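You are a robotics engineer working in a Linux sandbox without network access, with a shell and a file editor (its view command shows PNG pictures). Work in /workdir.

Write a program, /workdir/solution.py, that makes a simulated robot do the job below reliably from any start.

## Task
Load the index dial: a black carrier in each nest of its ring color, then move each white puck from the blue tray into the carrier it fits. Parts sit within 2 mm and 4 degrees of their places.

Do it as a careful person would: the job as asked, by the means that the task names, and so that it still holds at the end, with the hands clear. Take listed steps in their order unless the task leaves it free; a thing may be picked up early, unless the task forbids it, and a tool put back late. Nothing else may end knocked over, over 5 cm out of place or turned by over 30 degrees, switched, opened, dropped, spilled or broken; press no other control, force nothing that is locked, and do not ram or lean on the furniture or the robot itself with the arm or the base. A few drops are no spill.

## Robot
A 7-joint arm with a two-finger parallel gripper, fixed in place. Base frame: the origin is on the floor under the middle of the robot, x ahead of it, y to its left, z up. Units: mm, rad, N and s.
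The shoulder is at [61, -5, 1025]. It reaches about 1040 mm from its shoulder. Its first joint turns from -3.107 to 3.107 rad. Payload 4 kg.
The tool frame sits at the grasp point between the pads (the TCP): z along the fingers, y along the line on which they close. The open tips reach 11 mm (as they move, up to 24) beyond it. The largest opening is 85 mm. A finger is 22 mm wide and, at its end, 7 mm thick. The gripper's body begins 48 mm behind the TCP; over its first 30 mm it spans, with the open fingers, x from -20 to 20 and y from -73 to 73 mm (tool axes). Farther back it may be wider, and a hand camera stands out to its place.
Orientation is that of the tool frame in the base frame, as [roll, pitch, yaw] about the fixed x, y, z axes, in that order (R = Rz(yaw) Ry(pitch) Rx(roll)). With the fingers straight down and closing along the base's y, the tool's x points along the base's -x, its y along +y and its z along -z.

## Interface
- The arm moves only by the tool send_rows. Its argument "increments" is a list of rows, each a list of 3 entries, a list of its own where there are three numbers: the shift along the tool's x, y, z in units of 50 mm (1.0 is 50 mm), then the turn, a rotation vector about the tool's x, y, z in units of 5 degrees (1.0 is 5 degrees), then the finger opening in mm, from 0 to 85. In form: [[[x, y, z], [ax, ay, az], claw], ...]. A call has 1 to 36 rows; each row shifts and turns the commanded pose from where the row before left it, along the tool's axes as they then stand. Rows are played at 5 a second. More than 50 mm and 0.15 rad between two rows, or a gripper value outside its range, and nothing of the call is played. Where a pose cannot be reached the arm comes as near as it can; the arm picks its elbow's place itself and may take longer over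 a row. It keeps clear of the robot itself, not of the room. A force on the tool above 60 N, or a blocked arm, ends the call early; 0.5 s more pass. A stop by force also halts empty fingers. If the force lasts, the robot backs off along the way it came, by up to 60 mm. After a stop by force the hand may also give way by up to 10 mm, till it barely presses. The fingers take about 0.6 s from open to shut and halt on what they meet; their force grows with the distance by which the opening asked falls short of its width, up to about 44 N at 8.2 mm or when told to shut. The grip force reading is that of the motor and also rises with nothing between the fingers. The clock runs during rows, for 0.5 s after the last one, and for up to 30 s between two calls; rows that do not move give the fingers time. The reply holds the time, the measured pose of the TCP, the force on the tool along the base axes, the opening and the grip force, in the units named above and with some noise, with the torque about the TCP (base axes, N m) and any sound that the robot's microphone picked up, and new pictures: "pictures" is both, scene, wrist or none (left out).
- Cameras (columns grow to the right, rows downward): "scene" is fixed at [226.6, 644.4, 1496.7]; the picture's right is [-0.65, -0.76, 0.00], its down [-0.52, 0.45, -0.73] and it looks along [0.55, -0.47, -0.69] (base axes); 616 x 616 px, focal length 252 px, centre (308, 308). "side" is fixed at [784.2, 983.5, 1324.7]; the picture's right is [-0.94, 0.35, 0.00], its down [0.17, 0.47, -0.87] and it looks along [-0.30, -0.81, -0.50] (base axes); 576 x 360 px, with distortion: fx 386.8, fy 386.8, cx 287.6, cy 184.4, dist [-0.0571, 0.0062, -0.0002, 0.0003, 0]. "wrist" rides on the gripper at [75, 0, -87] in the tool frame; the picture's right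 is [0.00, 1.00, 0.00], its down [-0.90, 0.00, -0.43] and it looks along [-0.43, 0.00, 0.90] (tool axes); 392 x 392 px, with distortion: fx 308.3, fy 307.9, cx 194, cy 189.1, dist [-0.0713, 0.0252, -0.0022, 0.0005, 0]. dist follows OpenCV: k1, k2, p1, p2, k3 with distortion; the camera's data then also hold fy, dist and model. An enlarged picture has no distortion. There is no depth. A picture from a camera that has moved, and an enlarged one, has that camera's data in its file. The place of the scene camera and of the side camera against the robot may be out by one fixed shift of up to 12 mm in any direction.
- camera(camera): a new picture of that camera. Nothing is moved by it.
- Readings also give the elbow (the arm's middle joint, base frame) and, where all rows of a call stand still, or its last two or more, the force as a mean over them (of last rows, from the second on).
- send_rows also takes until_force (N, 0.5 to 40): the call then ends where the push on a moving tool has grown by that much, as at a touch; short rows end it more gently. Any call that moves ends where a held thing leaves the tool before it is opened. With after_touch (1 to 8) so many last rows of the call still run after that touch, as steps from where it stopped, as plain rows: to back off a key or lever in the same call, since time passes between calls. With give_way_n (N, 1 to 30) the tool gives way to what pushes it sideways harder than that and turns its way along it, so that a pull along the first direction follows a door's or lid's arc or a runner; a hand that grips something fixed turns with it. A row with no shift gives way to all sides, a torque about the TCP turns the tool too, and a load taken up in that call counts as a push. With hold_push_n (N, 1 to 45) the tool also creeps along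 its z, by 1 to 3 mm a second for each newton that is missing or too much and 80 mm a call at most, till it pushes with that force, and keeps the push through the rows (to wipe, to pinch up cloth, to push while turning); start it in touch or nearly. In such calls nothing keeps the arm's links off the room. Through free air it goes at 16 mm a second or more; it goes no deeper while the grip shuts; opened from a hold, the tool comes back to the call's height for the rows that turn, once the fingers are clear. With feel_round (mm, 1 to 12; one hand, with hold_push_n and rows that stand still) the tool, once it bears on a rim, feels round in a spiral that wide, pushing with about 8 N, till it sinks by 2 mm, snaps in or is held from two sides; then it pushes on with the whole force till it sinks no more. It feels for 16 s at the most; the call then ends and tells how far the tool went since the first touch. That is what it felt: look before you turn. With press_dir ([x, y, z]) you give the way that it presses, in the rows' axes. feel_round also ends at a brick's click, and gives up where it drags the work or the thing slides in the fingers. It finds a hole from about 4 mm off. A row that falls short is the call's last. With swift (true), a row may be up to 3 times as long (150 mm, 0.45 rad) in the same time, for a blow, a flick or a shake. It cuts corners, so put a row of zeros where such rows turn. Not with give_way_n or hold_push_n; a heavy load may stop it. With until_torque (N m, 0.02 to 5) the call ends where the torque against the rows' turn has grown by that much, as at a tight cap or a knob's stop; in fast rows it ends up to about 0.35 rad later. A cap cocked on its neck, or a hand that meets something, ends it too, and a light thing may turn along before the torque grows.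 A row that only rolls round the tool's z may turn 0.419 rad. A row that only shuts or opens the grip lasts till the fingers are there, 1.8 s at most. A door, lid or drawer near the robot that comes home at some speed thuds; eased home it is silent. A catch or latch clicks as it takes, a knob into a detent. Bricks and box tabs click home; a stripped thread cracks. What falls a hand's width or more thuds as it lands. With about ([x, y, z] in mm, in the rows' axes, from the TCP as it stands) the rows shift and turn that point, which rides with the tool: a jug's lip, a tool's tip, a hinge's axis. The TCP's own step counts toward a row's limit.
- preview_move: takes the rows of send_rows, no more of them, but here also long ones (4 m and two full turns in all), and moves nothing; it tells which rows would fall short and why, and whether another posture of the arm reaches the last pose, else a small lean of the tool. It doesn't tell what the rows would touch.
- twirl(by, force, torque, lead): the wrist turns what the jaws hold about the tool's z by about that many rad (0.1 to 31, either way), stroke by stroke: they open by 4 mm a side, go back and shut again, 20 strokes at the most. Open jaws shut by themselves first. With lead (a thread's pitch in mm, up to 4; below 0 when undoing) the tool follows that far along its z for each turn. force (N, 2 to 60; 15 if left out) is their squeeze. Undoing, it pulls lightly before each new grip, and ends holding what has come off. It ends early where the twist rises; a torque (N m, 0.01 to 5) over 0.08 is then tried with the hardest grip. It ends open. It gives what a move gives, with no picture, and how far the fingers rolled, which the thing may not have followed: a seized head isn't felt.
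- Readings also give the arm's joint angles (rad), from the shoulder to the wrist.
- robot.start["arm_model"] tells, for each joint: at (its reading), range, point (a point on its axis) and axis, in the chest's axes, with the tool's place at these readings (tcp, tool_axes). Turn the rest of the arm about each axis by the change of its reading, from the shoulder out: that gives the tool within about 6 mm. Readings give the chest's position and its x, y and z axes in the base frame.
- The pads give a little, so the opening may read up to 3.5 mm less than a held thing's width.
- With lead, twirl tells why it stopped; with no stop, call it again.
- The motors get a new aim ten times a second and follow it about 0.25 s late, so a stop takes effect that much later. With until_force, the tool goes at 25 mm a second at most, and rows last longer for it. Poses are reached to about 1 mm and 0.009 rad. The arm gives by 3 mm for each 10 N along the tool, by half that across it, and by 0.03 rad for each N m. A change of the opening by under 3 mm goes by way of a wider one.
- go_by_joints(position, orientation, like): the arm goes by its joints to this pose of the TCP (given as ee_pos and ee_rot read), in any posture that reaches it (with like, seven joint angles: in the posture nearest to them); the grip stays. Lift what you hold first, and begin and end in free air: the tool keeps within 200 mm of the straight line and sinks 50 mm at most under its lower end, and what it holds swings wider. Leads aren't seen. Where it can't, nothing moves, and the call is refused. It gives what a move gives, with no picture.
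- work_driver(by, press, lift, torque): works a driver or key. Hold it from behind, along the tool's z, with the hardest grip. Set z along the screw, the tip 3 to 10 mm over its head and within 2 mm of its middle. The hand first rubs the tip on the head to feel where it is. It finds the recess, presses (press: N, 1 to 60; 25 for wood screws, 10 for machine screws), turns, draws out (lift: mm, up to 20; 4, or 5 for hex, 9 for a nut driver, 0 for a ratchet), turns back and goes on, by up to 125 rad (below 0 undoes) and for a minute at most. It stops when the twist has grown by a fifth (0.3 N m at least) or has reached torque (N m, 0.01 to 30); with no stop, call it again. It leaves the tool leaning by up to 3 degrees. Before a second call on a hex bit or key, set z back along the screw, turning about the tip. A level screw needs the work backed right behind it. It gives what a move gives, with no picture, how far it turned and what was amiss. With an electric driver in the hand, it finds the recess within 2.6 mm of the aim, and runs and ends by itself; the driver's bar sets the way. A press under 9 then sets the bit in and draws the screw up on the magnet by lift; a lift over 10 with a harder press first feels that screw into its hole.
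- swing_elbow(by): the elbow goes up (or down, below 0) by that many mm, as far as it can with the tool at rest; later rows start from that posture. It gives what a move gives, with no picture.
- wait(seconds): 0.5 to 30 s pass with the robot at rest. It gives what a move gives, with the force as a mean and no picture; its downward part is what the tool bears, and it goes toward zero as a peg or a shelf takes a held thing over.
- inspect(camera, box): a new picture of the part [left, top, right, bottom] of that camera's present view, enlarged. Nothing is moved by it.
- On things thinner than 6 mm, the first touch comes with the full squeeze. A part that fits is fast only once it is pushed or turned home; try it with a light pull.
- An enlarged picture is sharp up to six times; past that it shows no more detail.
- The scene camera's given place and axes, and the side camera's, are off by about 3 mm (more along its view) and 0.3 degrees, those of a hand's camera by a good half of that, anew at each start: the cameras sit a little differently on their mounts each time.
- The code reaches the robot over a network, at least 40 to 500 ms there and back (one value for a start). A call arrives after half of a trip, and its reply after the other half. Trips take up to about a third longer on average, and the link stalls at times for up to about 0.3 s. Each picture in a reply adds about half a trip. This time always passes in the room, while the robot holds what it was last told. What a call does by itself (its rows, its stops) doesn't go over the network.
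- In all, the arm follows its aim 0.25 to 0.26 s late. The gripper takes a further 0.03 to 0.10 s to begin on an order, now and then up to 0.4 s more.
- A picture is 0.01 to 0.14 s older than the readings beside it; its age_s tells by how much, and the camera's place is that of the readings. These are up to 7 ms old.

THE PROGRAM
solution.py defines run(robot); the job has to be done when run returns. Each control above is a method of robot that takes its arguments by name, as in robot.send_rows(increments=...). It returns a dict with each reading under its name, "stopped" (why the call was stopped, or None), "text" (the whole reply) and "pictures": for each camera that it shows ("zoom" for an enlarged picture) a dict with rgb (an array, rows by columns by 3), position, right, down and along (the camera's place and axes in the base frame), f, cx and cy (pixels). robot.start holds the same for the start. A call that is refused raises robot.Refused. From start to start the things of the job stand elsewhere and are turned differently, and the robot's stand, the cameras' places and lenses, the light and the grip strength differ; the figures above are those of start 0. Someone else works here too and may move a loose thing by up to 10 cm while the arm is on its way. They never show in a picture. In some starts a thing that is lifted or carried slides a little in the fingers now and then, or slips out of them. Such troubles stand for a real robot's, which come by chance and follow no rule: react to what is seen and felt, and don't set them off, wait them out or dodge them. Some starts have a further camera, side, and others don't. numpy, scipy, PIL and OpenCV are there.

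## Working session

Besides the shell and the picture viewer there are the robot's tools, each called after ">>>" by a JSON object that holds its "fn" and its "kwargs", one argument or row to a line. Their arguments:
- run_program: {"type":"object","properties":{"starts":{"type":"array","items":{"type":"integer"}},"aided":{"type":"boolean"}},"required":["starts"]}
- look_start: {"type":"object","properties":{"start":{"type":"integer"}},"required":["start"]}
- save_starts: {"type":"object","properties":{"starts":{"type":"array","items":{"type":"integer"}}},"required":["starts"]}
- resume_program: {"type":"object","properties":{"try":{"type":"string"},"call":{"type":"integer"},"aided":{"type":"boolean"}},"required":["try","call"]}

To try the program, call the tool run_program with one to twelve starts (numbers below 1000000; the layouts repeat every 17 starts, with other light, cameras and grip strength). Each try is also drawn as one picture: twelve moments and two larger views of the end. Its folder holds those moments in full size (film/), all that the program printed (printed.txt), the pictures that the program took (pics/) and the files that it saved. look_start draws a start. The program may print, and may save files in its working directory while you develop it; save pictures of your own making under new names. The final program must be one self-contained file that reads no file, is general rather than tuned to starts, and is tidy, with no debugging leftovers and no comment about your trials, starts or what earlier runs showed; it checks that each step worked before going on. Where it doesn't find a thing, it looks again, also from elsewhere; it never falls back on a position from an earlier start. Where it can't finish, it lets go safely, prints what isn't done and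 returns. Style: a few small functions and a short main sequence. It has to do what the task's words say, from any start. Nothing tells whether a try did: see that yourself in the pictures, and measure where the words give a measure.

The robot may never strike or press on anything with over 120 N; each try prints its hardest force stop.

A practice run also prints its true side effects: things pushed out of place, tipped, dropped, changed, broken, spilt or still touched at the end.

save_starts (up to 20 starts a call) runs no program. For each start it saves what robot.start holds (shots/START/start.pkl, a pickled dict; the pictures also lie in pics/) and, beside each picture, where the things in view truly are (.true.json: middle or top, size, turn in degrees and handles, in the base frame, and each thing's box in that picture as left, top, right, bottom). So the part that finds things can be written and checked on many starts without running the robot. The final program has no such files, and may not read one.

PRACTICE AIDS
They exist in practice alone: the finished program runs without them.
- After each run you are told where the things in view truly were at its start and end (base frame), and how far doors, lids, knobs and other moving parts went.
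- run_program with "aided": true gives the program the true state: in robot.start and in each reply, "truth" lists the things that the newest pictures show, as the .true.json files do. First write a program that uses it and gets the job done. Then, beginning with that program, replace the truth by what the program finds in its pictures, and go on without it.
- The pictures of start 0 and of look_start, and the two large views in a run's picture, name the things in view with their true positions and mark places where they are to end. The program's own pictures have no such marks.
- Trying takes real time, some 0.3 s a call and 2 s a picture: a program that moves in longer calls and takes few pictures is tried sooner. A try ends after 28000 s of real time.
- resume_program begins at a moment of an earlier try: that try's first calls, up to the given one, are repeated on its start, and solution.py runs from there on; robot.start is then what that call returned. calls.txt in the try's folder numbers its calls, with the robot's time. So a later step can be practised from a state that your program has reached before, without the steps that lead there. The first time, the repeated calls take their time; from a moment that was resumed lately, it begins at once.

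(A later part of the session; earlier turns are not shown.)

View /workdir/my/scenes0.png

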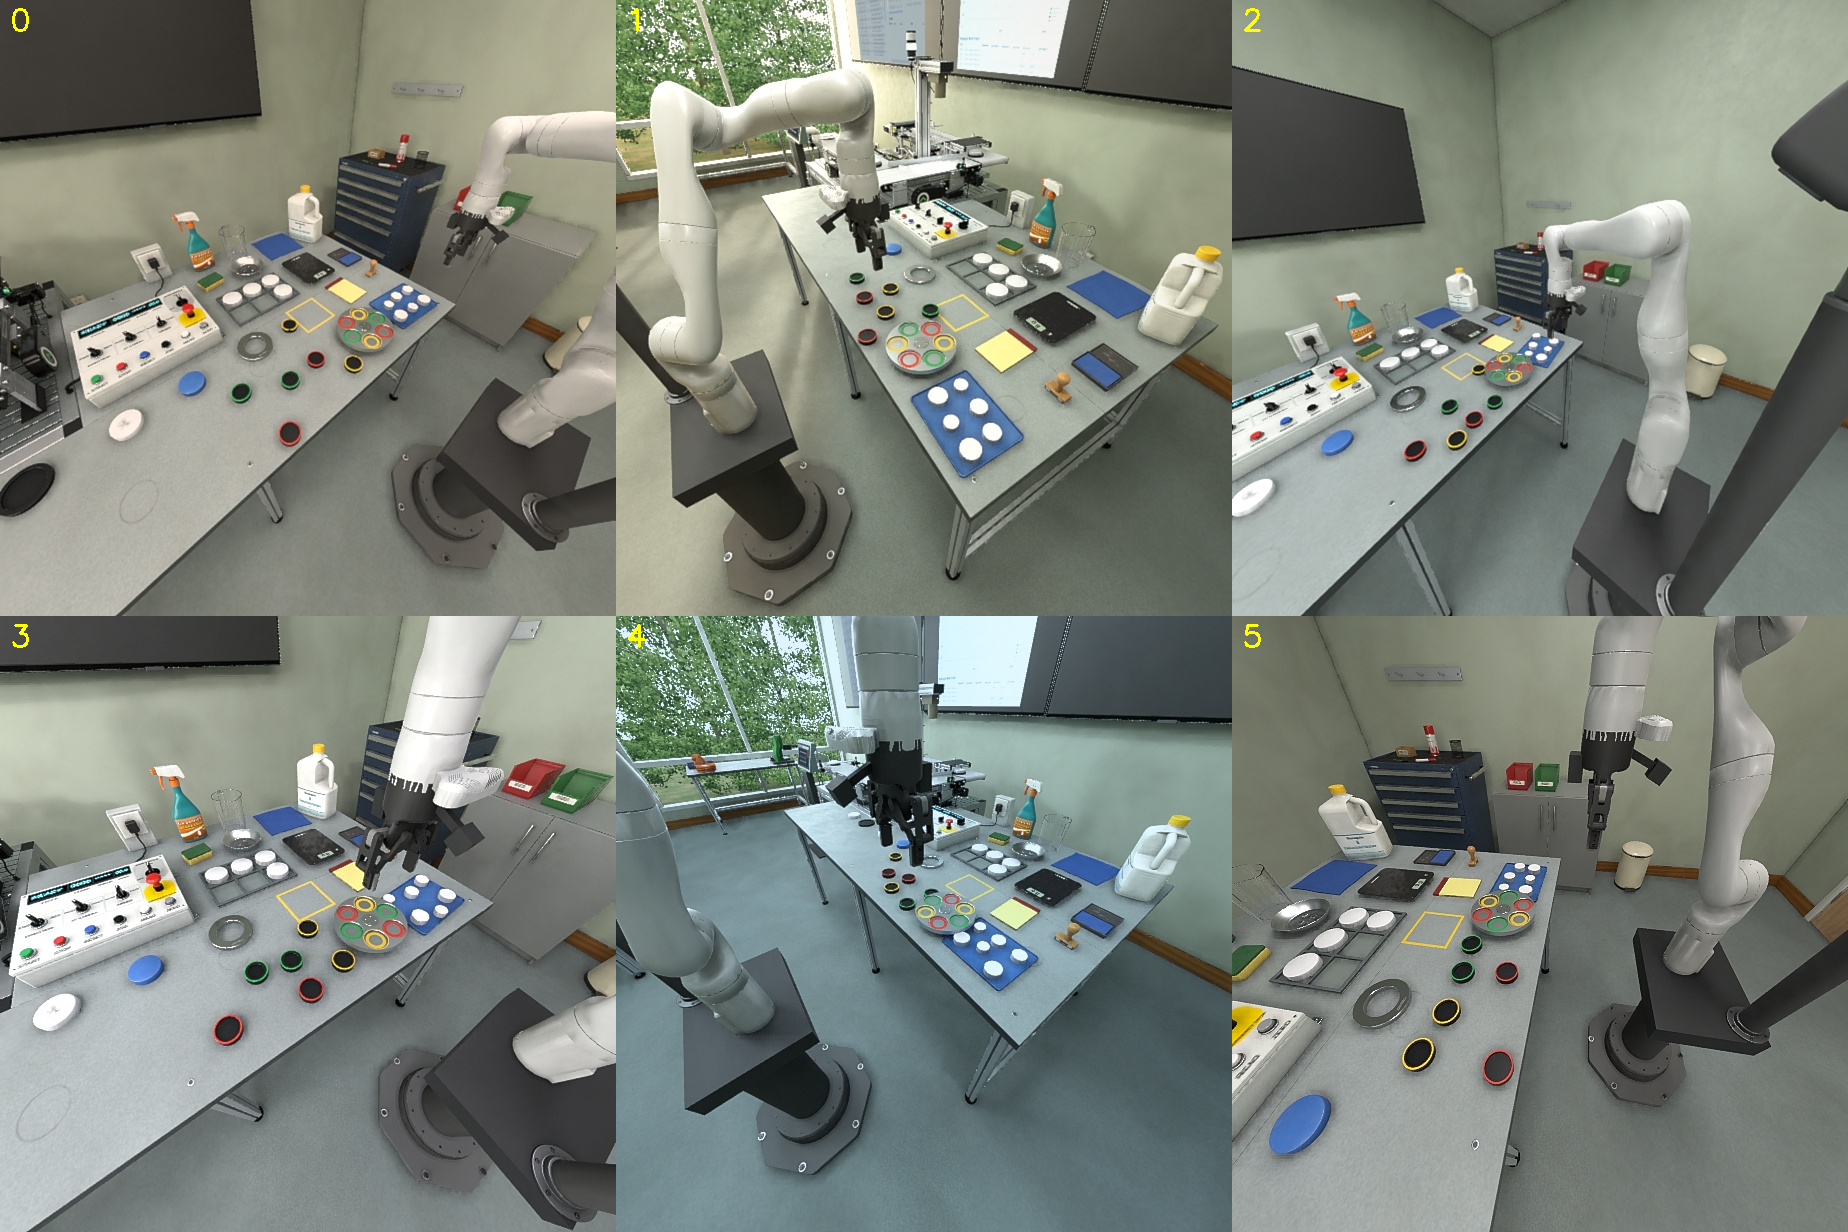

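```bash
cd /workdir; python3 - <<'E'
import json,glob,pickle
for i in range(17):
    th={}
    for f in glob.glob(f'shots/{i}/pics/*.true.json'):
        for t in json.load(open(f))['things']:
            if 'puck' in t['name'] or 'carrier' in t['name'] or 'tray' in t['name']: 
                if i<14: continue
            t.pop('box',None)
            th[(t['name'],str(t.get('centre',t.get('top'))))]=t
    for k,t in sorted(th.items()): print(i,t if 'size' not in t else (t['name'],t['centre'],t['size']))
E
```

```text
0 ('notepad', [765.0, -30.0, 799.0], [105.0, 148.0, 8.0])
0 ('rubber stamp', [770.0, -210.0, 834.0], [62.0, 32.0, 78.0])
14 {'name': 'bench scale tare button', 'centre': [804.0, -215.0, 814.0], 'handles': [[804.0, -215.0, 816.0]], 'moves': 'slides', 'axis': [0.0, 0.0, -1.0], 'now': -0.0, 'shut_open': [0.0, 2.0]}
14 ('infeed tray', [465.0, -312.0, 800.0], [226.0, 176.0, 10.0])
14 ('large test carrier', [454.0, 167.0, 804.0], [58.0, 58.0, 18.0])
14 ('large test carrier', [581.0, 44.0, 804.0], [58.0, 58.0, 18.0])
14 ('large test puck', [402.0, -242.0, 808.0], [48.0, 48.0, 19.0])
14 ('large test puck', [431.0, -390.0, 808.0], [48.0, 48.0, 19.0])
14 ('medium test carrier', [347.0, 155.0, 804.0], [58.0, 58.0, 18.0])
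14 ('medium test carrier', [567.0, 136.0, 804.0], [58.0, 58.0, 18.0])
14 ('medium test puck', [483.0, -292.0, 808.0], [42.0, 42.0, 19.0])
14 ('medium test puck', [511.0, -384.0, 808.0], [42.0, 42.0, 19.0])
14 ('notepad', [665.0, -180.0, 799.0], [105.0, 148.0, 8.0])
14 ('rubber stamp', [670.0, -360.0, 834.0], [62.0, 32.0, 78.0])
14 ('small test carrier', [429.0, 79.0, 804.0], [58.0, 58.0, 18.0])
14 ('small test carrier', [516.0, 326.0, 804.0], [58.0, 58.0, 18.0])
14 ('small test puck', [426.0, -317.0, 808.0], [36.0, 36.0, 19.0])
14 ('small test puck', [514.0, -220.0, 808.0], [36.0, 36.0, 19.0])
15 ('large test carrier', [527.0, 344.0, 804.0], [58.0, 58.0, 18.0])
15 ('large test carrier', [659.0, 253.0, 804.0], [58.0, 58.0, 18.0])
15 ('large test puck', [546.0, -325.0, 808.0], [48.0, 48.0, 19.0])
15 ('large test puck', [557.0, -186.0, 808.0], [48.0, 48.0, 19.0])
15 ('medium test carrier', [504.0, 134.0, 804.0], [58.0, 58.0, 18.0])
15 ('medium test carrier', [688.0, 148.0, 804.0], [58.0, 58.0, 18.0])
15 ('medium test puck', [614.0, -346.0, 808.0], [42.0, 42.0, 19.0])
15 ('medium test puck', [640.0, -271.0, 808.0], [42.0, 42.0, 19.0])
15 ('small test carrier', [529.0, 436.0, 804.0], [58.0, 58.0, 18.0])
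15 ('small test carrier', [624.0, 419.0, 804.0], [58.0, 58.0, 18.0])
15 ('small test puck', [533.0, -262.0, 808.0], [36.0, 36.0, 19.0])
15 ('small test puck', [638.0, -183.0, 808.0], [36.0, 36.0, 19.0])
16 ('large test carrier', [573.0, 251.0, 804.0], [58.0, 58.0, 18.0])
16 ('large test carrier', [594.0, 436.0, 804.0], [58.0, 58.0, 18.0])
16 ('large test puck', [559.0, -144.0, 808.0], [48.0, 48.0, 19.0])
16 ('large test puck', [570.0, -301.0, 808.0], [48.0, 48.0, 19.0])
16 ('medium test carrier', [525.0, 116.0, 804.0], [58.0, 58.0, 18.0])
16 ('medium test carrier', [761.0, 35.0, 804.0], [58.0, 58.0, 18.0])
16 ('medium test puck', [626.0, -201.0, 808.0], [42.0, 42.0, 19.0])
16 ('medium test puck', [662.0, -276.0, 808.0], [42.0, 42.0, 19.0])
16 ('small test carrier', [495.0, 360.0, 804.0], [58.0, 58.0, 18.0])
16 ('small test carrier', [666.0, 298.0, 804.0], [58.0, 58.0, 18.0])
16 ('small test puck', [571.0, -217.0, 808.0], [36.0, 36.0, 19.0])
16 ('small test puck', [653.0, -136.0, 808.0], [36.0, 36.0, 19.0])
```

```bash
cd /workdir; cat > mont2.py <<'E'
import pickle,cv2,numpy as np
ims=[]
for i in range(17):
    s=pickle.load(open(f'shots/{i}/start.pkl','rb'))
    im=s['pictures']['wrist']['rgb'].copy()
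    cv2.putText(im,str(i),(10,30),0,1,(255,255,0),2)
    ims.append(im)
while len(ims)<20: ims.append(np.zeros_like(ims[0]))
cv2.imwrite(f'my/wrists.png',np.vstack([np.hstack(ims[5*k:5*k+5]) for k in range(4)])[...,::-1])
E
python3 mont2.py
```

```text
(no output)
```

View /workdir/my/wrists.png

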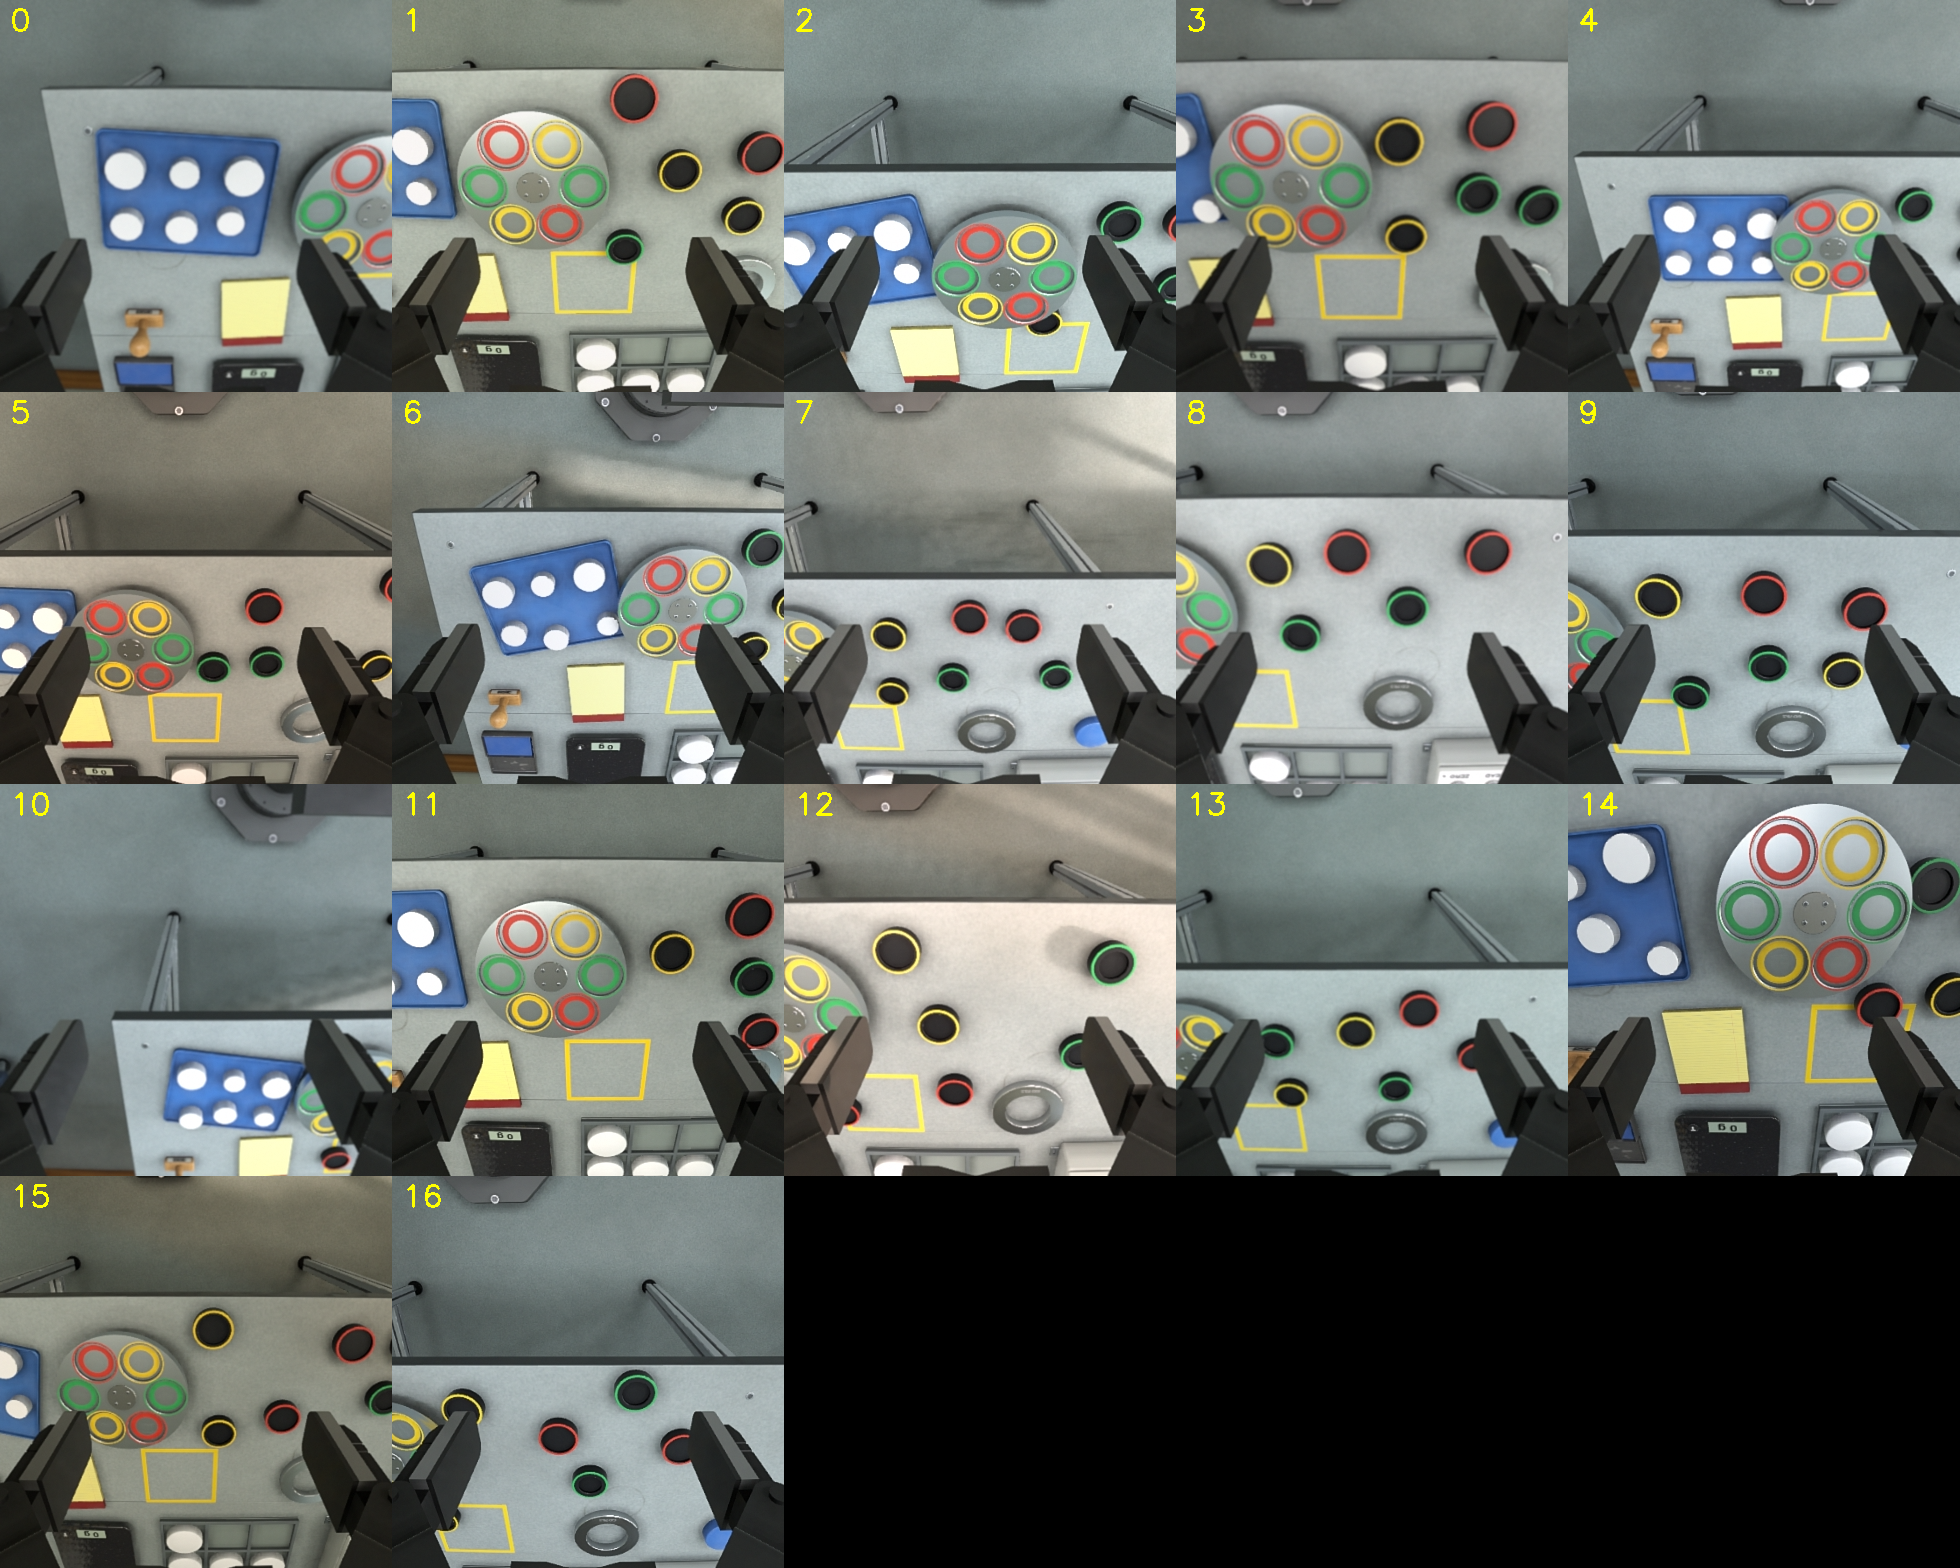

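```bash
cd /workdir; cat > solution.py <<'E'
import numpy as np, pickle
from scipy.spatial.transform import Rotation as Rot

def pose(r):
    return np.array(r['ee_pos'],float), Rot.from_euler('xyz',r['ee_rot']).as_matrix()

def down(yaw=0,tilt=0):
    return Rot.from_euler('z',yaw).as_matrix()@np.diag([-1.,1,-1])@Rot.from_euler('y',tilt).as_matrix()

def rows_to(p,R,q,S,claw,step=45,turn=0.14):
    rv=Rot.from_matrix(R.T@S).as_rotvec()
    n=int(max(1,np.ceil(np.linalg.norm(q-p)/step),np.ceil(np.linalg.norm(rv)/turn)))
    rows=[]
    for i in range(n):
        Ri=R@Rot.from_rotvec(rv*i/n).as_matrix()
        rows.append([list(Ri.T@(q-p)/n/50),list(np.degrees(rv)/n/5),claw])
    return rows

def run(robot):
    r=robot.start
    log=[]
    def go(q,S,claw=85):
        nonlocal r
        p,R=pose(r)
        r=robot.send_rows(increments=rows_to(p,R,np.array(q,float),S,claw)+[[[0,0,0],[0,0,0],claw]],pictures='wrist')
        print(r['text']); log.append(r)
    def zoom(box,cam='wrist'):
        z=robot.inspect(camera=cam,box=box); log.append(z); print(z['text'])
    print(r['truth'])
    go([530,60,1000],down(0,0))
    zoom([0,0,392,392])
    zoom([96,96,296,296])
    go([530,70,900],down(0,0))
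    zoom([96,96,296,296])
    zoom([146,146,246,246])
    go([560,70,930],down(0,np.radians(25.5)))
    zoom([96,96,296,296])
    go([571,419,900],down(0,0))
    go([571,419,860],down(0,0))
    zoom([96,96,296,296])
    go([577,310,860],down(0,0))
    zoom([96,96,296,296])
    go([577,310,930],down(0,0))
    go([540,-140,930],down(0,0))
    zoom([96,96,296,296])
    zoom([200,150,320,220],'side')
    zoom([330,300,400,360],'scene')
    pickle.dump(log,open('log.pkl','wb'))
E
```

```text
(no output)
```

>>> {"fn": "run_program", "kwargs": {
  "starts": [0],
  "aided": true
}}

```text
start 0: the program ran to its end; ended at 19 s after 18 calls; force stops 0; side effects: none; picture: runs/002_start0/film.png
truly, at the start (base frame, mm): small test carrier middle [571.0, 419.0, 804.0], turned 148.0 degrees; small test puck middle [509.0, -141.0, 808.0], turned -94.0 degrees; medium test carrier middle [750.0, 284.0, 804.0], turned 113.0 degrees; medium test puck middle [584.0, -219.0, 808.0], turned -94.0 degrees; large test carrier middle [449.0, 515.0, 804.0], turned 103.0 degrees; large test puck middle [514.0, -68.0, 808.0], turned -94.0 degrees; small test carrier middle [632.0, 553.0, 804.0], turned 24.0 degrees; small test puck middle [579.0, -81.0, 808.0], turned -74.0 degrees; medium test carrier middle [485.0, 231.0, 804.0], turned 92.0 degrees; medium test puck middle [589.0, -146.0, 808.0], turned -94.0 degrees; large test carrier middle [577.0, 310.0, 804.0], turned -3.0 degrees; large test puck middle [504.0, -214.0, 808.0], turned -94.0 degrees; infeed tray middle [549.0, -141.0, 800.0], turned -94.0 degrees; rubber stamp middle [770.0, -210.0, 834.0], turned -90.0 degrees; notepad middle [765.0, -30.0, 799.0], turned -87.0 degrees
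truly, at the end (base frame, mm): small test carrier middle [571.0, 419.0, 804.0], turned 148.0 degrees; small test puck middle [509.0, -141.0, 808.0], turned -94.0 degrees; medium test carrier middle [750.0, 284.0, 804.0], turned 113.0 degrees; medium test puck middle [584.0, -219.0, 808.0], turned -94.0 degrees; large test carrier middle [449.0, 515.0, 804.0], turned 103.0 degrees; large test puck middle [514.0, -68.0, 808.0], turned -94.0 degrees; small test carrier middle [632.0, 553.0, 804.0], turned 24.0 degrees; small test puck middle [579.0, -81.0, 808.0], turned -74.0 degrees; medium test carrier middle [485.0, 231.0, 804.0], turned 92.0 degrees; medium test puck middle [589.0, -146.0, 808.0], turned -94.0 degrees; large test carrier middle [577.0, 310.0, 804.0], turned -3.0 degrees; large test puck middle [504.0, -214.0, 808.0], turned -94.0 degrees; infeed tray middle [549.0, -141.0, 800.0], turned -94.0 degrees; rubber stamp middle [770.0, -210.0, 834.0], turned -90.0 degrees; notepad middle [765.0, -30.0, 799.0], turned -87.0 degrees; ink pad middle [950.0, -220.0, 803.0], turned -90.0 degrees
truly, parts that move: bench scale tare button slides from 0 (shut) to 2 (open) mm: -0 at the start, -0 to -0 on the way, -0 at the end; zero button slides from 0 (shut) to 4 (open) mm: -0 at the start, -0 to -0 on the way, -0 at the end
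gripper_force: 0.1
joint angles: [0.935, 1.325, 1.803, 0.97, -1.482, 2.049, -3.061]
elbow: [313.0, 322.9, 1122.9]
out of reach, approached as far as the arm can: row 6 (row 6: joint 6, 7 at its end (1 is at the shoulder); short by 34.0 mm and 0.035 rad)
joints allow a turn about the tool's z of: [0.0, -6.109]
chest position: [-0.1, 0.0, 1024.8]
chest axes: [[1.0, 0.0, 0.0], [0.0, 1.0, 0.0], [0.0, 0.0, 1.0]]
clock: 10.8
ee_pos: [565.2, 304.3, 909.0]
ee_rot: [3.14, -0.152, -3.133]
wrist_force: [-0.9, 0.0, 0.4]
wrist_torque: [-0.03, -0.05, -0.01]
gripper_width: 85.4
gripper_force: 0.1
joint angles: [0.939, 1.325, 1.798, 0.965, -1.482, 2.046, -3.063]
elbow: [312.8, 322.4, 1122.3]
out of reach, approached as far as the arm can: row 1 (row 1: joint 6, 7 at its end (1 is at the shoulder); short by 38.0 mm and 0.052 rad)
joints allow a turn about the tool's z of: [0.0, -6.109]
chest position: [-0.1, 0.0, 1024.8]
chest axes: [[1.0, 0.0, 0.0], [0.0, 1.0, 0.0], [0.0, 0.0, 1.0]]
1.93 times; it has an f, cx and cy of its own
clock: 12.6
ee_pos: [578.7, 310.0, 860.1]
ee_rot: [-3.141, 0.007, -3.14]
wrist_force: [0.1, 0.6, 0.4]
wrist_torque: [0.01, 0.03, 0.01]
gripper_width: 85.4
gripper_force: 0.1
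joint angles: [1.066, 1.323, 1.658, 1.18, -1.374, 1.738, -2.998]
elbow: [269.5, 350.3, 1122.9]
joints allow a turn about the tool's z of: [0.0, -6.283]
chest position: [-0.1, 0.0, 1024.8]
chest axes: [[1.0, 0.0, 0.0], [0.0, 1.0, 0.0], [0.0, 0.0, 1.0]]
1.93 times; it has an f, cx and cy of its own
clock: 14.3
ee_pos: [575.9, 310.4, 931.8]
ee_rot: [-3.14, -0.002, 3.136]
wrist_force: [0.0, -0.5, -0.4]
wrist_torque: [0.01, 0.0, 0.01]
gripper_width: 85.4
gripper_force: 0.0
joint angles: [1.037, 1.22, 1.693, 1.068, -1.311, 1.843, -3.058]
elbow: [273.7, 336.4, 1164.2]
joints allow a turn about the tool's z of: [0.0, -6.283]
chest position: [-0.1, 0.0, 1024.8]
chest axes: [[1.0, 0.0, 0.0], [0.0, 1.0, 0.0], [0.0, 0.0, 1.0]]
clock: 17.6
ee_pos: [540.8, -140.6, 927.2]
ee_rot: [3.136, 0.0, -3.134]
wrist_force: [0.4, 0.3, -0.3]
wrist_torque: [-0.02, 0.02, 0.01]
gripper_width: 85.4
gripper_force: 0.0
joint angles: [0.421, 1.107, 1.67, 1.524, -1.11, 1.684, -1.981]
elbow: [410.9, 144.7, 1205.5]
joints allow a turn about the tool's z of: [1.047, -6.283]
chest position: [-0.1, 0.0, 1024.8]
chest axes: [[1.0, -0.0001, 0.0], [0.0001, 1.0, 0.0], [0.0, 0.0, 1.0]]
1.93 times; it has an f, cx and cy of its own
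4.79 times; it has an f, cx and cy of its own
8.80 times; it has an f, cx and cy of its own
```

```bash
cd /workdir; ls -R runs/002_start0 | head -80; cat runs/002_start0/calls.txt; head -80 runs/002_start0/printed.txt | cut -c1-400
```

```text
runs/002_start0:
calls.txt
film
film.png
log.pkl
pics
printed.txt
solution.py

runs/002_start0/film:
00_0s.png
01_0s.png
02_7s.png
03_7s.png
04_7s.png
05_13s.png
06_13s.png
07_18s.png
08_18s.png
09_18s.png
10_19s.png
11_19s.png

runs/002_start0/pics:
000_scene.json
000_scene.png
000_side.json
000_side.png
000_wrist.json
000_wrist.png
001_wrist.json
001_wrist.png
002_zoom.json
002_zoom.png
003_zoom.json
003_zoom.png
004_wrist.json
004_wrist.png
005_zoom.json
005_zoom.png
006_zoom.json
006_zoom.png
007_wrist.json
007_wrist.png
009_zoom.json
009_zoom.png
010_wrist.json
010_wrist.png
011_wrist.json
011_wrist.png
012_zoom.json
012_zoom.png
013_wrist.json
013_wrist.png
015_zoom.json
015_zoom.png
016_wrist.json
016_wrist.png
017_wrist.json
017_wrist.png
019_zoom.json
019_zoom.png
020_zoom.json
020_zoom.png
021_zoom.json
021_zoom.png
1 2.0 s send_rows
2 2.3 s inspect
3 2.6 s inspect
4 4.2 s send_rows
5 4.5 s inspect
6 4.8 s inspect
7 6.6 s send_rows
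8 6.9 s inspect
9 9.8 s send_rows
10 10.8 s send_rows
11 11.1 s inspect
12 12.6 s send_rows
13 12.8 s inspect
14 14.3 s send_rows
15 17.6 s send_rows
16 17.9 s inspect
17 18.2 s inspect
18 18.6 s inspect
[{'name': 'small test carrier', 'centre': [571.0, 419.0, 804.0], 'size': [58.0, 58.0, 18.0], 'yaw': 148.0, 'tilt': 0, 'foot_top_z': [795.0, 813.0]}, {'name': 'small test puck', 'centre': [509.0, -141.0, 808.0], 'size': [36.0, 36.0, 19.0], 'yaw': -94.0, 'tilt': 0, 'foot_top_z': [799.0, 818.0]}, {'name': 'medium test carrier', 'centre': [750.0, 284.0, 804.0], 'size': [58.0, 58.0, 18.0], 'yaw': 113.0
clock: 2.0
ee_pos: [529.6, 60.9, 999.5]
ee_rot: [3.141, 0.0, -3.141]
wrist_force: [-0.4, 0.6, -0.4]
wrist_torque: [0.01, 0.03, -0.01]
gripper_width: 85.4
gripper_force: 0.1
joint angles: [0.469, 0.452, 0.527, 1.475, -0.232, 1.276, -3.06]
elbow: [228.3, 77.7, 1405.3]
joints allow a turn about the tool's z of: [0.0, -6.283]
chest position: [-0.1, 0.0, 1024.8]
chest axes: [[1.0, 0.0, 0.0], [0.0, 1.0, 0.0], [0.0, 0.0, 1.0]]
0.95 times; it has an f, cx and cy of its own
1.93 times; it has an f, cx and cy of its own
clock: 4.2
ee_pos: [530.8, 68.5, 901.5]
ee_rot: [3.141, 0.0, -3.141]
wrist_force: [-0.1, 0.3, 0.1]
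wrist_torque: [-0.01, 0.05, -0.01]
gripper_width: 85.4
gripper_force: 0.1
joint angles: [0.583, 0.602, 0.693, 1.646, -0.429, 1.052, -2.901]
elbow: [264.6, 126.5, 1367.5]
joints allow a turn about the tool's z of: [0.698, -6.283]
chest position: [-0.1, 0.0, 1024.8]
chest axes: [[1.0, 0.0, 0.0], [0.0, 1.0, 0.0], [0.0, 0.0, 1.0]]
1.93 times; it has an f, cx and cy of its own
3.90 times; it has an f, cx and cy of its own
clock: 6.6
ee_pos: [559.3, 69.6, 929.9]
ee_rot: [-3.138, -0.441, 3.136]
wrist_force: [0.7, 0.0, -0.4]
wrist_torque: [0.0, 0.0, 0.04]
gripper_width: 85.4
gripper_force: 0.1
joint angles: [0.346, 0.946, 0.623, 0.927, -0.435, 1.831, -2.995]
elbow: [386.3, 111.8, 1265.9]
joints allow a turn about the tool's z of: [0.175, -6.283]
chest position: [-0.1, 0.0, 1024.8]
chest axes: [[1.0, 0.0, 0.0], [0.0, 1.0, 0.0], [0.0, 0.0, 1.0]]
1.93 times; it has an f, cx and cy of its own
clock: 9.8
ee_pos: [566.2, 300.6, 910.4]
ee_rot: [3.138, -0.152, 3.141]
wrist_force: [-0.9, -0.8, 0.9]
wrist_torque: [0.02, 0.0, -0.01]
gripper_width: 85.4
gripper_force: 0.1
joint angles: [0.935, 1.325, 1.803, 0.97, -1.482, 2.049, -3.061]
elbow: [313.0, 322.9, 1122.9]
out of reach, approached as far as the arm can: row 6 (row 6: joint 6, 7 at its end (1 is at the shoulder); short by 34.0 mm and 0.035 rad)
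joints allow a turn about the tool's z of: [0.0, -6.109]
chest position: [-0.1, 0.0, 1024.8]
chest axes: [[1.0, 0.0, 0.0], [0.0, 1.0, 0.0], [0.0, 0.0, 1.0]]
clock: 10.8
ee_pos: [565.2, 304.3, 909.0]
ee_rot: [3.14, -0.152, -3.133]
wrist_force: [-0.9, 0.0, 0.4]
wrist_torque: [-0.03, -0.05, -0.01]
gripper_width: 85.4
gripper_force: 0.1
joint angles: [0.939, 1.325, 1.798, 0.965, -1.482, 2.046, -3.063]
elbow: [312.8, 322.4, 1122.3]
out of reach, approached as far as the arm can: row 1 (row 1: joint 6, 7 at its end (1 is at the shoulder); short by 38.0 mm and 0.052 rad)
joints allow a turn about the tool's z of: [0.0, -6.109]
chest position: [-0.1, 0.0, 1024.8]
chest axes: [[1.0, 0.0, 0.0], [0.0, 1.0, 0.0], [0.0, 0.0, 1.0]]
1.93 times; it has an f, cx and cy of its own
clock: 12.6
ee_pos: [578.7, 310.0, 860.1]
ee_rot: [-3.141, 0.007, -3.14]
wrist_force: [0.1, 0.6, 0.4]
wrist_torque: [0.01, 0.03, 0.01]
gripper_width: 85.4
gripper_force: 0.1
joint angles: [1.066, 1.323, 1.658, 1.18, -1.374, 1.738, -2.998]
elbow: [269.5, 350.3, 1122.9]
joints allow a turn about the tool's z of: [0.0, -6.283]
chest position: [-0.1, 0.0, 1024.8]
```

```bash
cd /workdir; cat > m.py <<'E'
import sys,cv2,numpy as np
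out=sys.argv[1]; cols=int(sys.argv[2]); sz=int(sys.argv[3])
ims=[]
for f in sys.argv[4:]:
    im=cv2.imread(f); h,w=im.shape[:2]; s=sz/max(h,w)
    im=cv2.resize(im,None,fx=s,fy=s,interpolation=cv2.INTER_CUBIC if s>1 else cv2.INTER_AREA)
    c=np.zeros((sz,sz,3),np.uint8); c[:im.shape[0],:im.shape[1]]=im[:sz,:sz]
    cv2.putText(c,f.split('/')[-1][:-4],(5,15),0,0.5,(0,255,255),1); ims.append(c)
while len(ims)%cols: ims.append(np.zeros_like(ims[0]))
cv2.imwrite(out,np.vstack([np.hstack(ims[k:k+cols]) for k in range(0,len(ims),cols)]))
E
P=runs/002_start0/pics; python3 -c "
import cv2,glob
for f in sorted(glob.glob('$P/*zoom.png')): print(f,cv2.imread(f).shape, open(f[:-3]+'json').read())"; python3 m.py my/a.png 3 560 $P/003_zoom.png $P/005_zoom.png $P/006_zoom.png $P/009_zoom.png $P/015_zoom.png $P/019_zoom.png $P/020_zoom.png $P/021_zoom.png $P/013_wrist.png
```

```text
runs/002_start0/pics/002_zoom.png (392, 392, 3) {"position": [454.6, 60.9, 1087.0], "right": [0.0011, 1.0, 0.0], "down": [0.9018, -0.0009, 0.4322], "along": [0.4322, -0.0005, -0.9018], "f": 293.6, "cx": 194.1, "cy": 187.6, "age_s": 0.037}
runs/002_start0/pics/003_zoom.png (392, 392, 3) {"position": [454.5, 60.9, 1087.1], "right": [0.0009, 1.0, 0.0], "down": [0.9017, -0.0008, 0.4324], "along": [0.4324, -0.0004, -0.9017], "f": 594.0, "cx": 192.0, "cy": 181.7, "age_s": 0.034}
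runs/002_start0/pics/005_zoom.png (392, 392, 3) {"position": [455.9, 69.0, 989.0], "right": [0.001, 1.0, -0.0002], "down": [0.9021, -0.0008, 0.4315], "along": [0.4315, -0.0007, -0.9021], "f": 594.0, "cx": 192.0, "cy": 181.7, "age_s": 0.048}
runs/002_start0/pics/006_zoom.png (392, 392, 3) {"position": [456.0, 68.9, 989.1], "right": [0.001, 1.0, -0.0], "down": [0.902, -0.0009, 0.4318], "along": [0.4318, -0.0005, -0.902], "f": 1202.7, "cx": 188.0, "cy": 168.4, "age_s": 0.049}
runs/002_start0/pics/009_zoom.png (392, 392, 3) {"position": [529.3, 70.4, 1040.9], "right": [0.0043, 1.0, -0.0023], "down": [1.0, -0.0043, 0.0034], "along": [0.0034, -0.0023, -1.0], "f": 594.0, "cx": 192.0, "cy": 181.7, "age_s": 0.03}
runs/002_start0/pics/012_zoom.png (392, 392, 3) {"position": [504.4, 303.8, 1006.7], "right": [-0.0079, 1.0, 0.003], "down": [0.9567, 0.0067, 0.2911], "along": [0.291, 0.0052, -0.9567], "f": 594.0, "cx": 192.0, "cy": 181.7, "age_s": 0.042}
runs/002_start0/pics/015_zoom.png (392, 392, 3) {"position": [503.2, 310.5, 947.0], "right": [-0.0017, 1.0, -0.0007], "down": [0.8991, 0.0018, 0.4378], "along": [0.4378, 0.0001, -0.8991], "f": 594.0, "cx": 192.0, "cy": 181.7, "age_s": 0.019}
runs/002_start0/pics/019_zoom.png (392, 392, 3) {"position": [466.1, -141.0, 1014.4], "right": [-0.0062, 1.0, 0.0038], "down": [0.9021, 0.0039, 0.4316], "along": [0.4315, 0.0061, -0.9021], "f": 594.0, "cx": 192.0, "cy": 181.7, "age_s": 0.034}
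runs/002_start0/pics/020_zoom.png (358, 576, 3) {"position": [784.2, 983.5, 1324.7], "right": [-0.9366, 0.3505, 0.0], "down": [0.1743, 0.4657, -0.8676], "along": [-0.3041, -0.8126, -0.4973], "f": 1851.1, "cx": 420.6, "cy": 176.2, "age_s": 0.045}
runs/002_start0/pics/021_zoom.png (616, 616, 3) {"position": [226.6, 644.4, 1496.7], "right": [-0.6485, -0.7612, 0.0], "down": [-0.5236, 0.4462, -0.7258], "along": [0.5524, -0.4707, -0.6879], "f": 2214.0, "cx": -193.6, "cy": 114.4, "age_s": 0.033}
```

View /workdir/my/a.png

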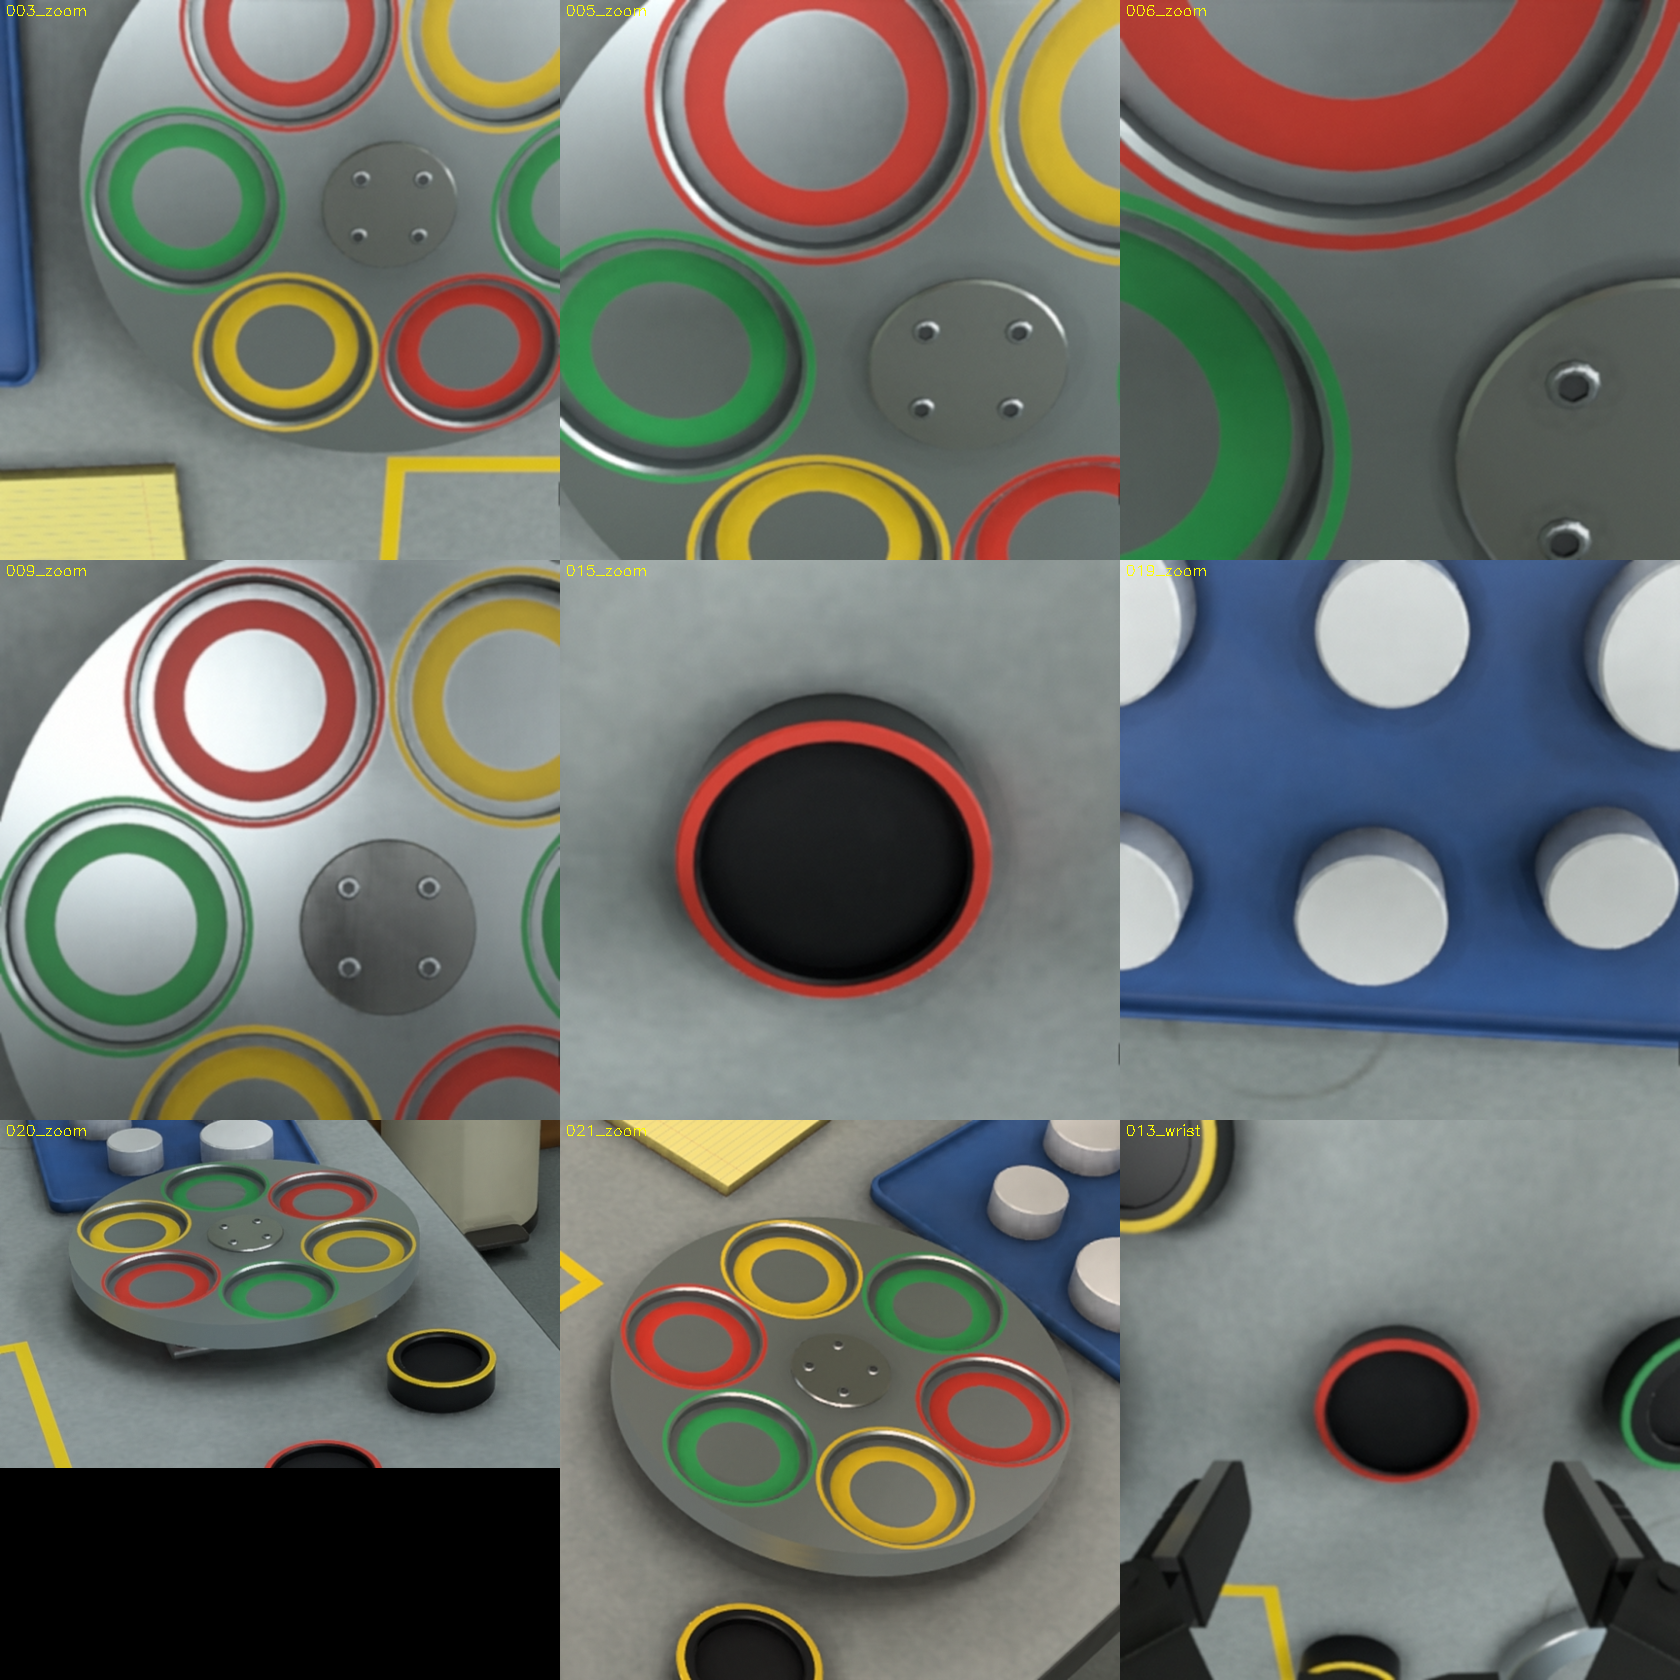

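```bash
cd /workdir; cat > solution.py <<'E'
import numpy as np, pickle
from scipy.spatial.transform import Rotation as Rot

def pose(r):
    return np.array(r['ee_pos'],float), Rot.from_euler('xyz',r['ee_rot']).as_matrix()

def down(yaw=0,tilt=0):
    return Rot.from_euler('z',yaw).as_matrix()@np.diag([1.,-1,-1])@Rot.from_euler('y',tilt).as_matrix()

def rows_to(p,R,q,S,claw,step=45,turn=0.14):
    rv=Rot.from_matrix(R.T@S).as_rotvec()
    n=int(max(1,np.ceil(np.linalg.norm(q-p)/step),np.ceil(np.linalg.norm(rv)/turn)))
    rows=[]
    for i in range(n):
        Ri=R@Rot.from_rotvec(rv*i/n).as_matrix()
        rows.append([list(Ri.T@(q-p)/n/50),list(np.degrees(rv)/n/5),claw])
    return rows

def run(robot):
    r=robot.start
    log=[]
    def show(tag):
        print(tag,r['clock'],r['ee_pos'],r['ee_rot'],r['wrist_force'],r['gripper_width'],r['joint angles'],r['stopped'])
    def go(q,S,claw=85,pic='wrist',**kw):
        nonlocal r
        p,R=pose(r)
        r=robot.send_rows(increments=rows_to(p,R,np.array(q,float),S,claw)+[[[0,0,0],[0,0,0],claw]]*(0 if kw else 1),pictures=pic,**kw)
        show(str(q)); log.append(r)
    def inc(d,claw=85,n=0):
        nonlocal r
        r=robot.send_rows(increments=[[list(np.array(d)/50),[0,0,0],claw]]+[[[0,0,0],[0,0,0],claw]]*n,pictures='none'); show('inc'+str(d))
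    def zoom(box,cam='wrist'):
        z=robot.inspect(camera=cam,box=box); log.append(z)
    r=robot.go_by_joints(position=[480,60,1080],orientation=[np.pi,0,0],like=[0.1,0.3,0,1.4,0,1.4,0]); show('joints'); print(r['text'])
    c=[560,93]
    for yaw,z in [(0,1100),(0,1000),(1.5,1000),(1.5,930),(0,930),(-1.5,930),(-1.5,1000)]:
        S=down(yaw); 
        q=np.array([c[0],c[1],z])+S[:,0]*(z-900)*0.35
        go(np.round(q),S)
    for yaw in (-1.5,0,1.5):
        go([c[0],c[1]-72,885],down(yaw)); zoom([96,96,296,296])
    go([680,420,900],down(0),pic='none')
    for d in [(0,0,0),(0,0,0),(0.5,0,0),(0.5,0,0),(-0.5,0,0),(-0.5,0,0),(0,0.5,0),(0,0.5,0),(0,-1,0),(0,0,1),(0,0,-1),(0,0,0),(0,0,30),(0,0,0),(0,0,0),(0,0,-30),(0,0,0),(0,0,0)]:
        inc(d)
    for w in (85,70,58,48,42,36,0):
        go([680,420,828],down(0),w,pic='none')
        inc((0,0,0),w,2)
        p,R=pose(r)
        r=robot.send_rows(increments=[[[0,0,1/50],[0,0,0],w]]*30,until_force=3); show('touch %d'%w)
        r=robot.wait(seconds=0.5); show('wait')
    print(r['text'])
    go([680,420,900],down(0),pic='none')
    pickle.dump(log,open('log.pkl','wb'))
E
```

```text
(no output)
```

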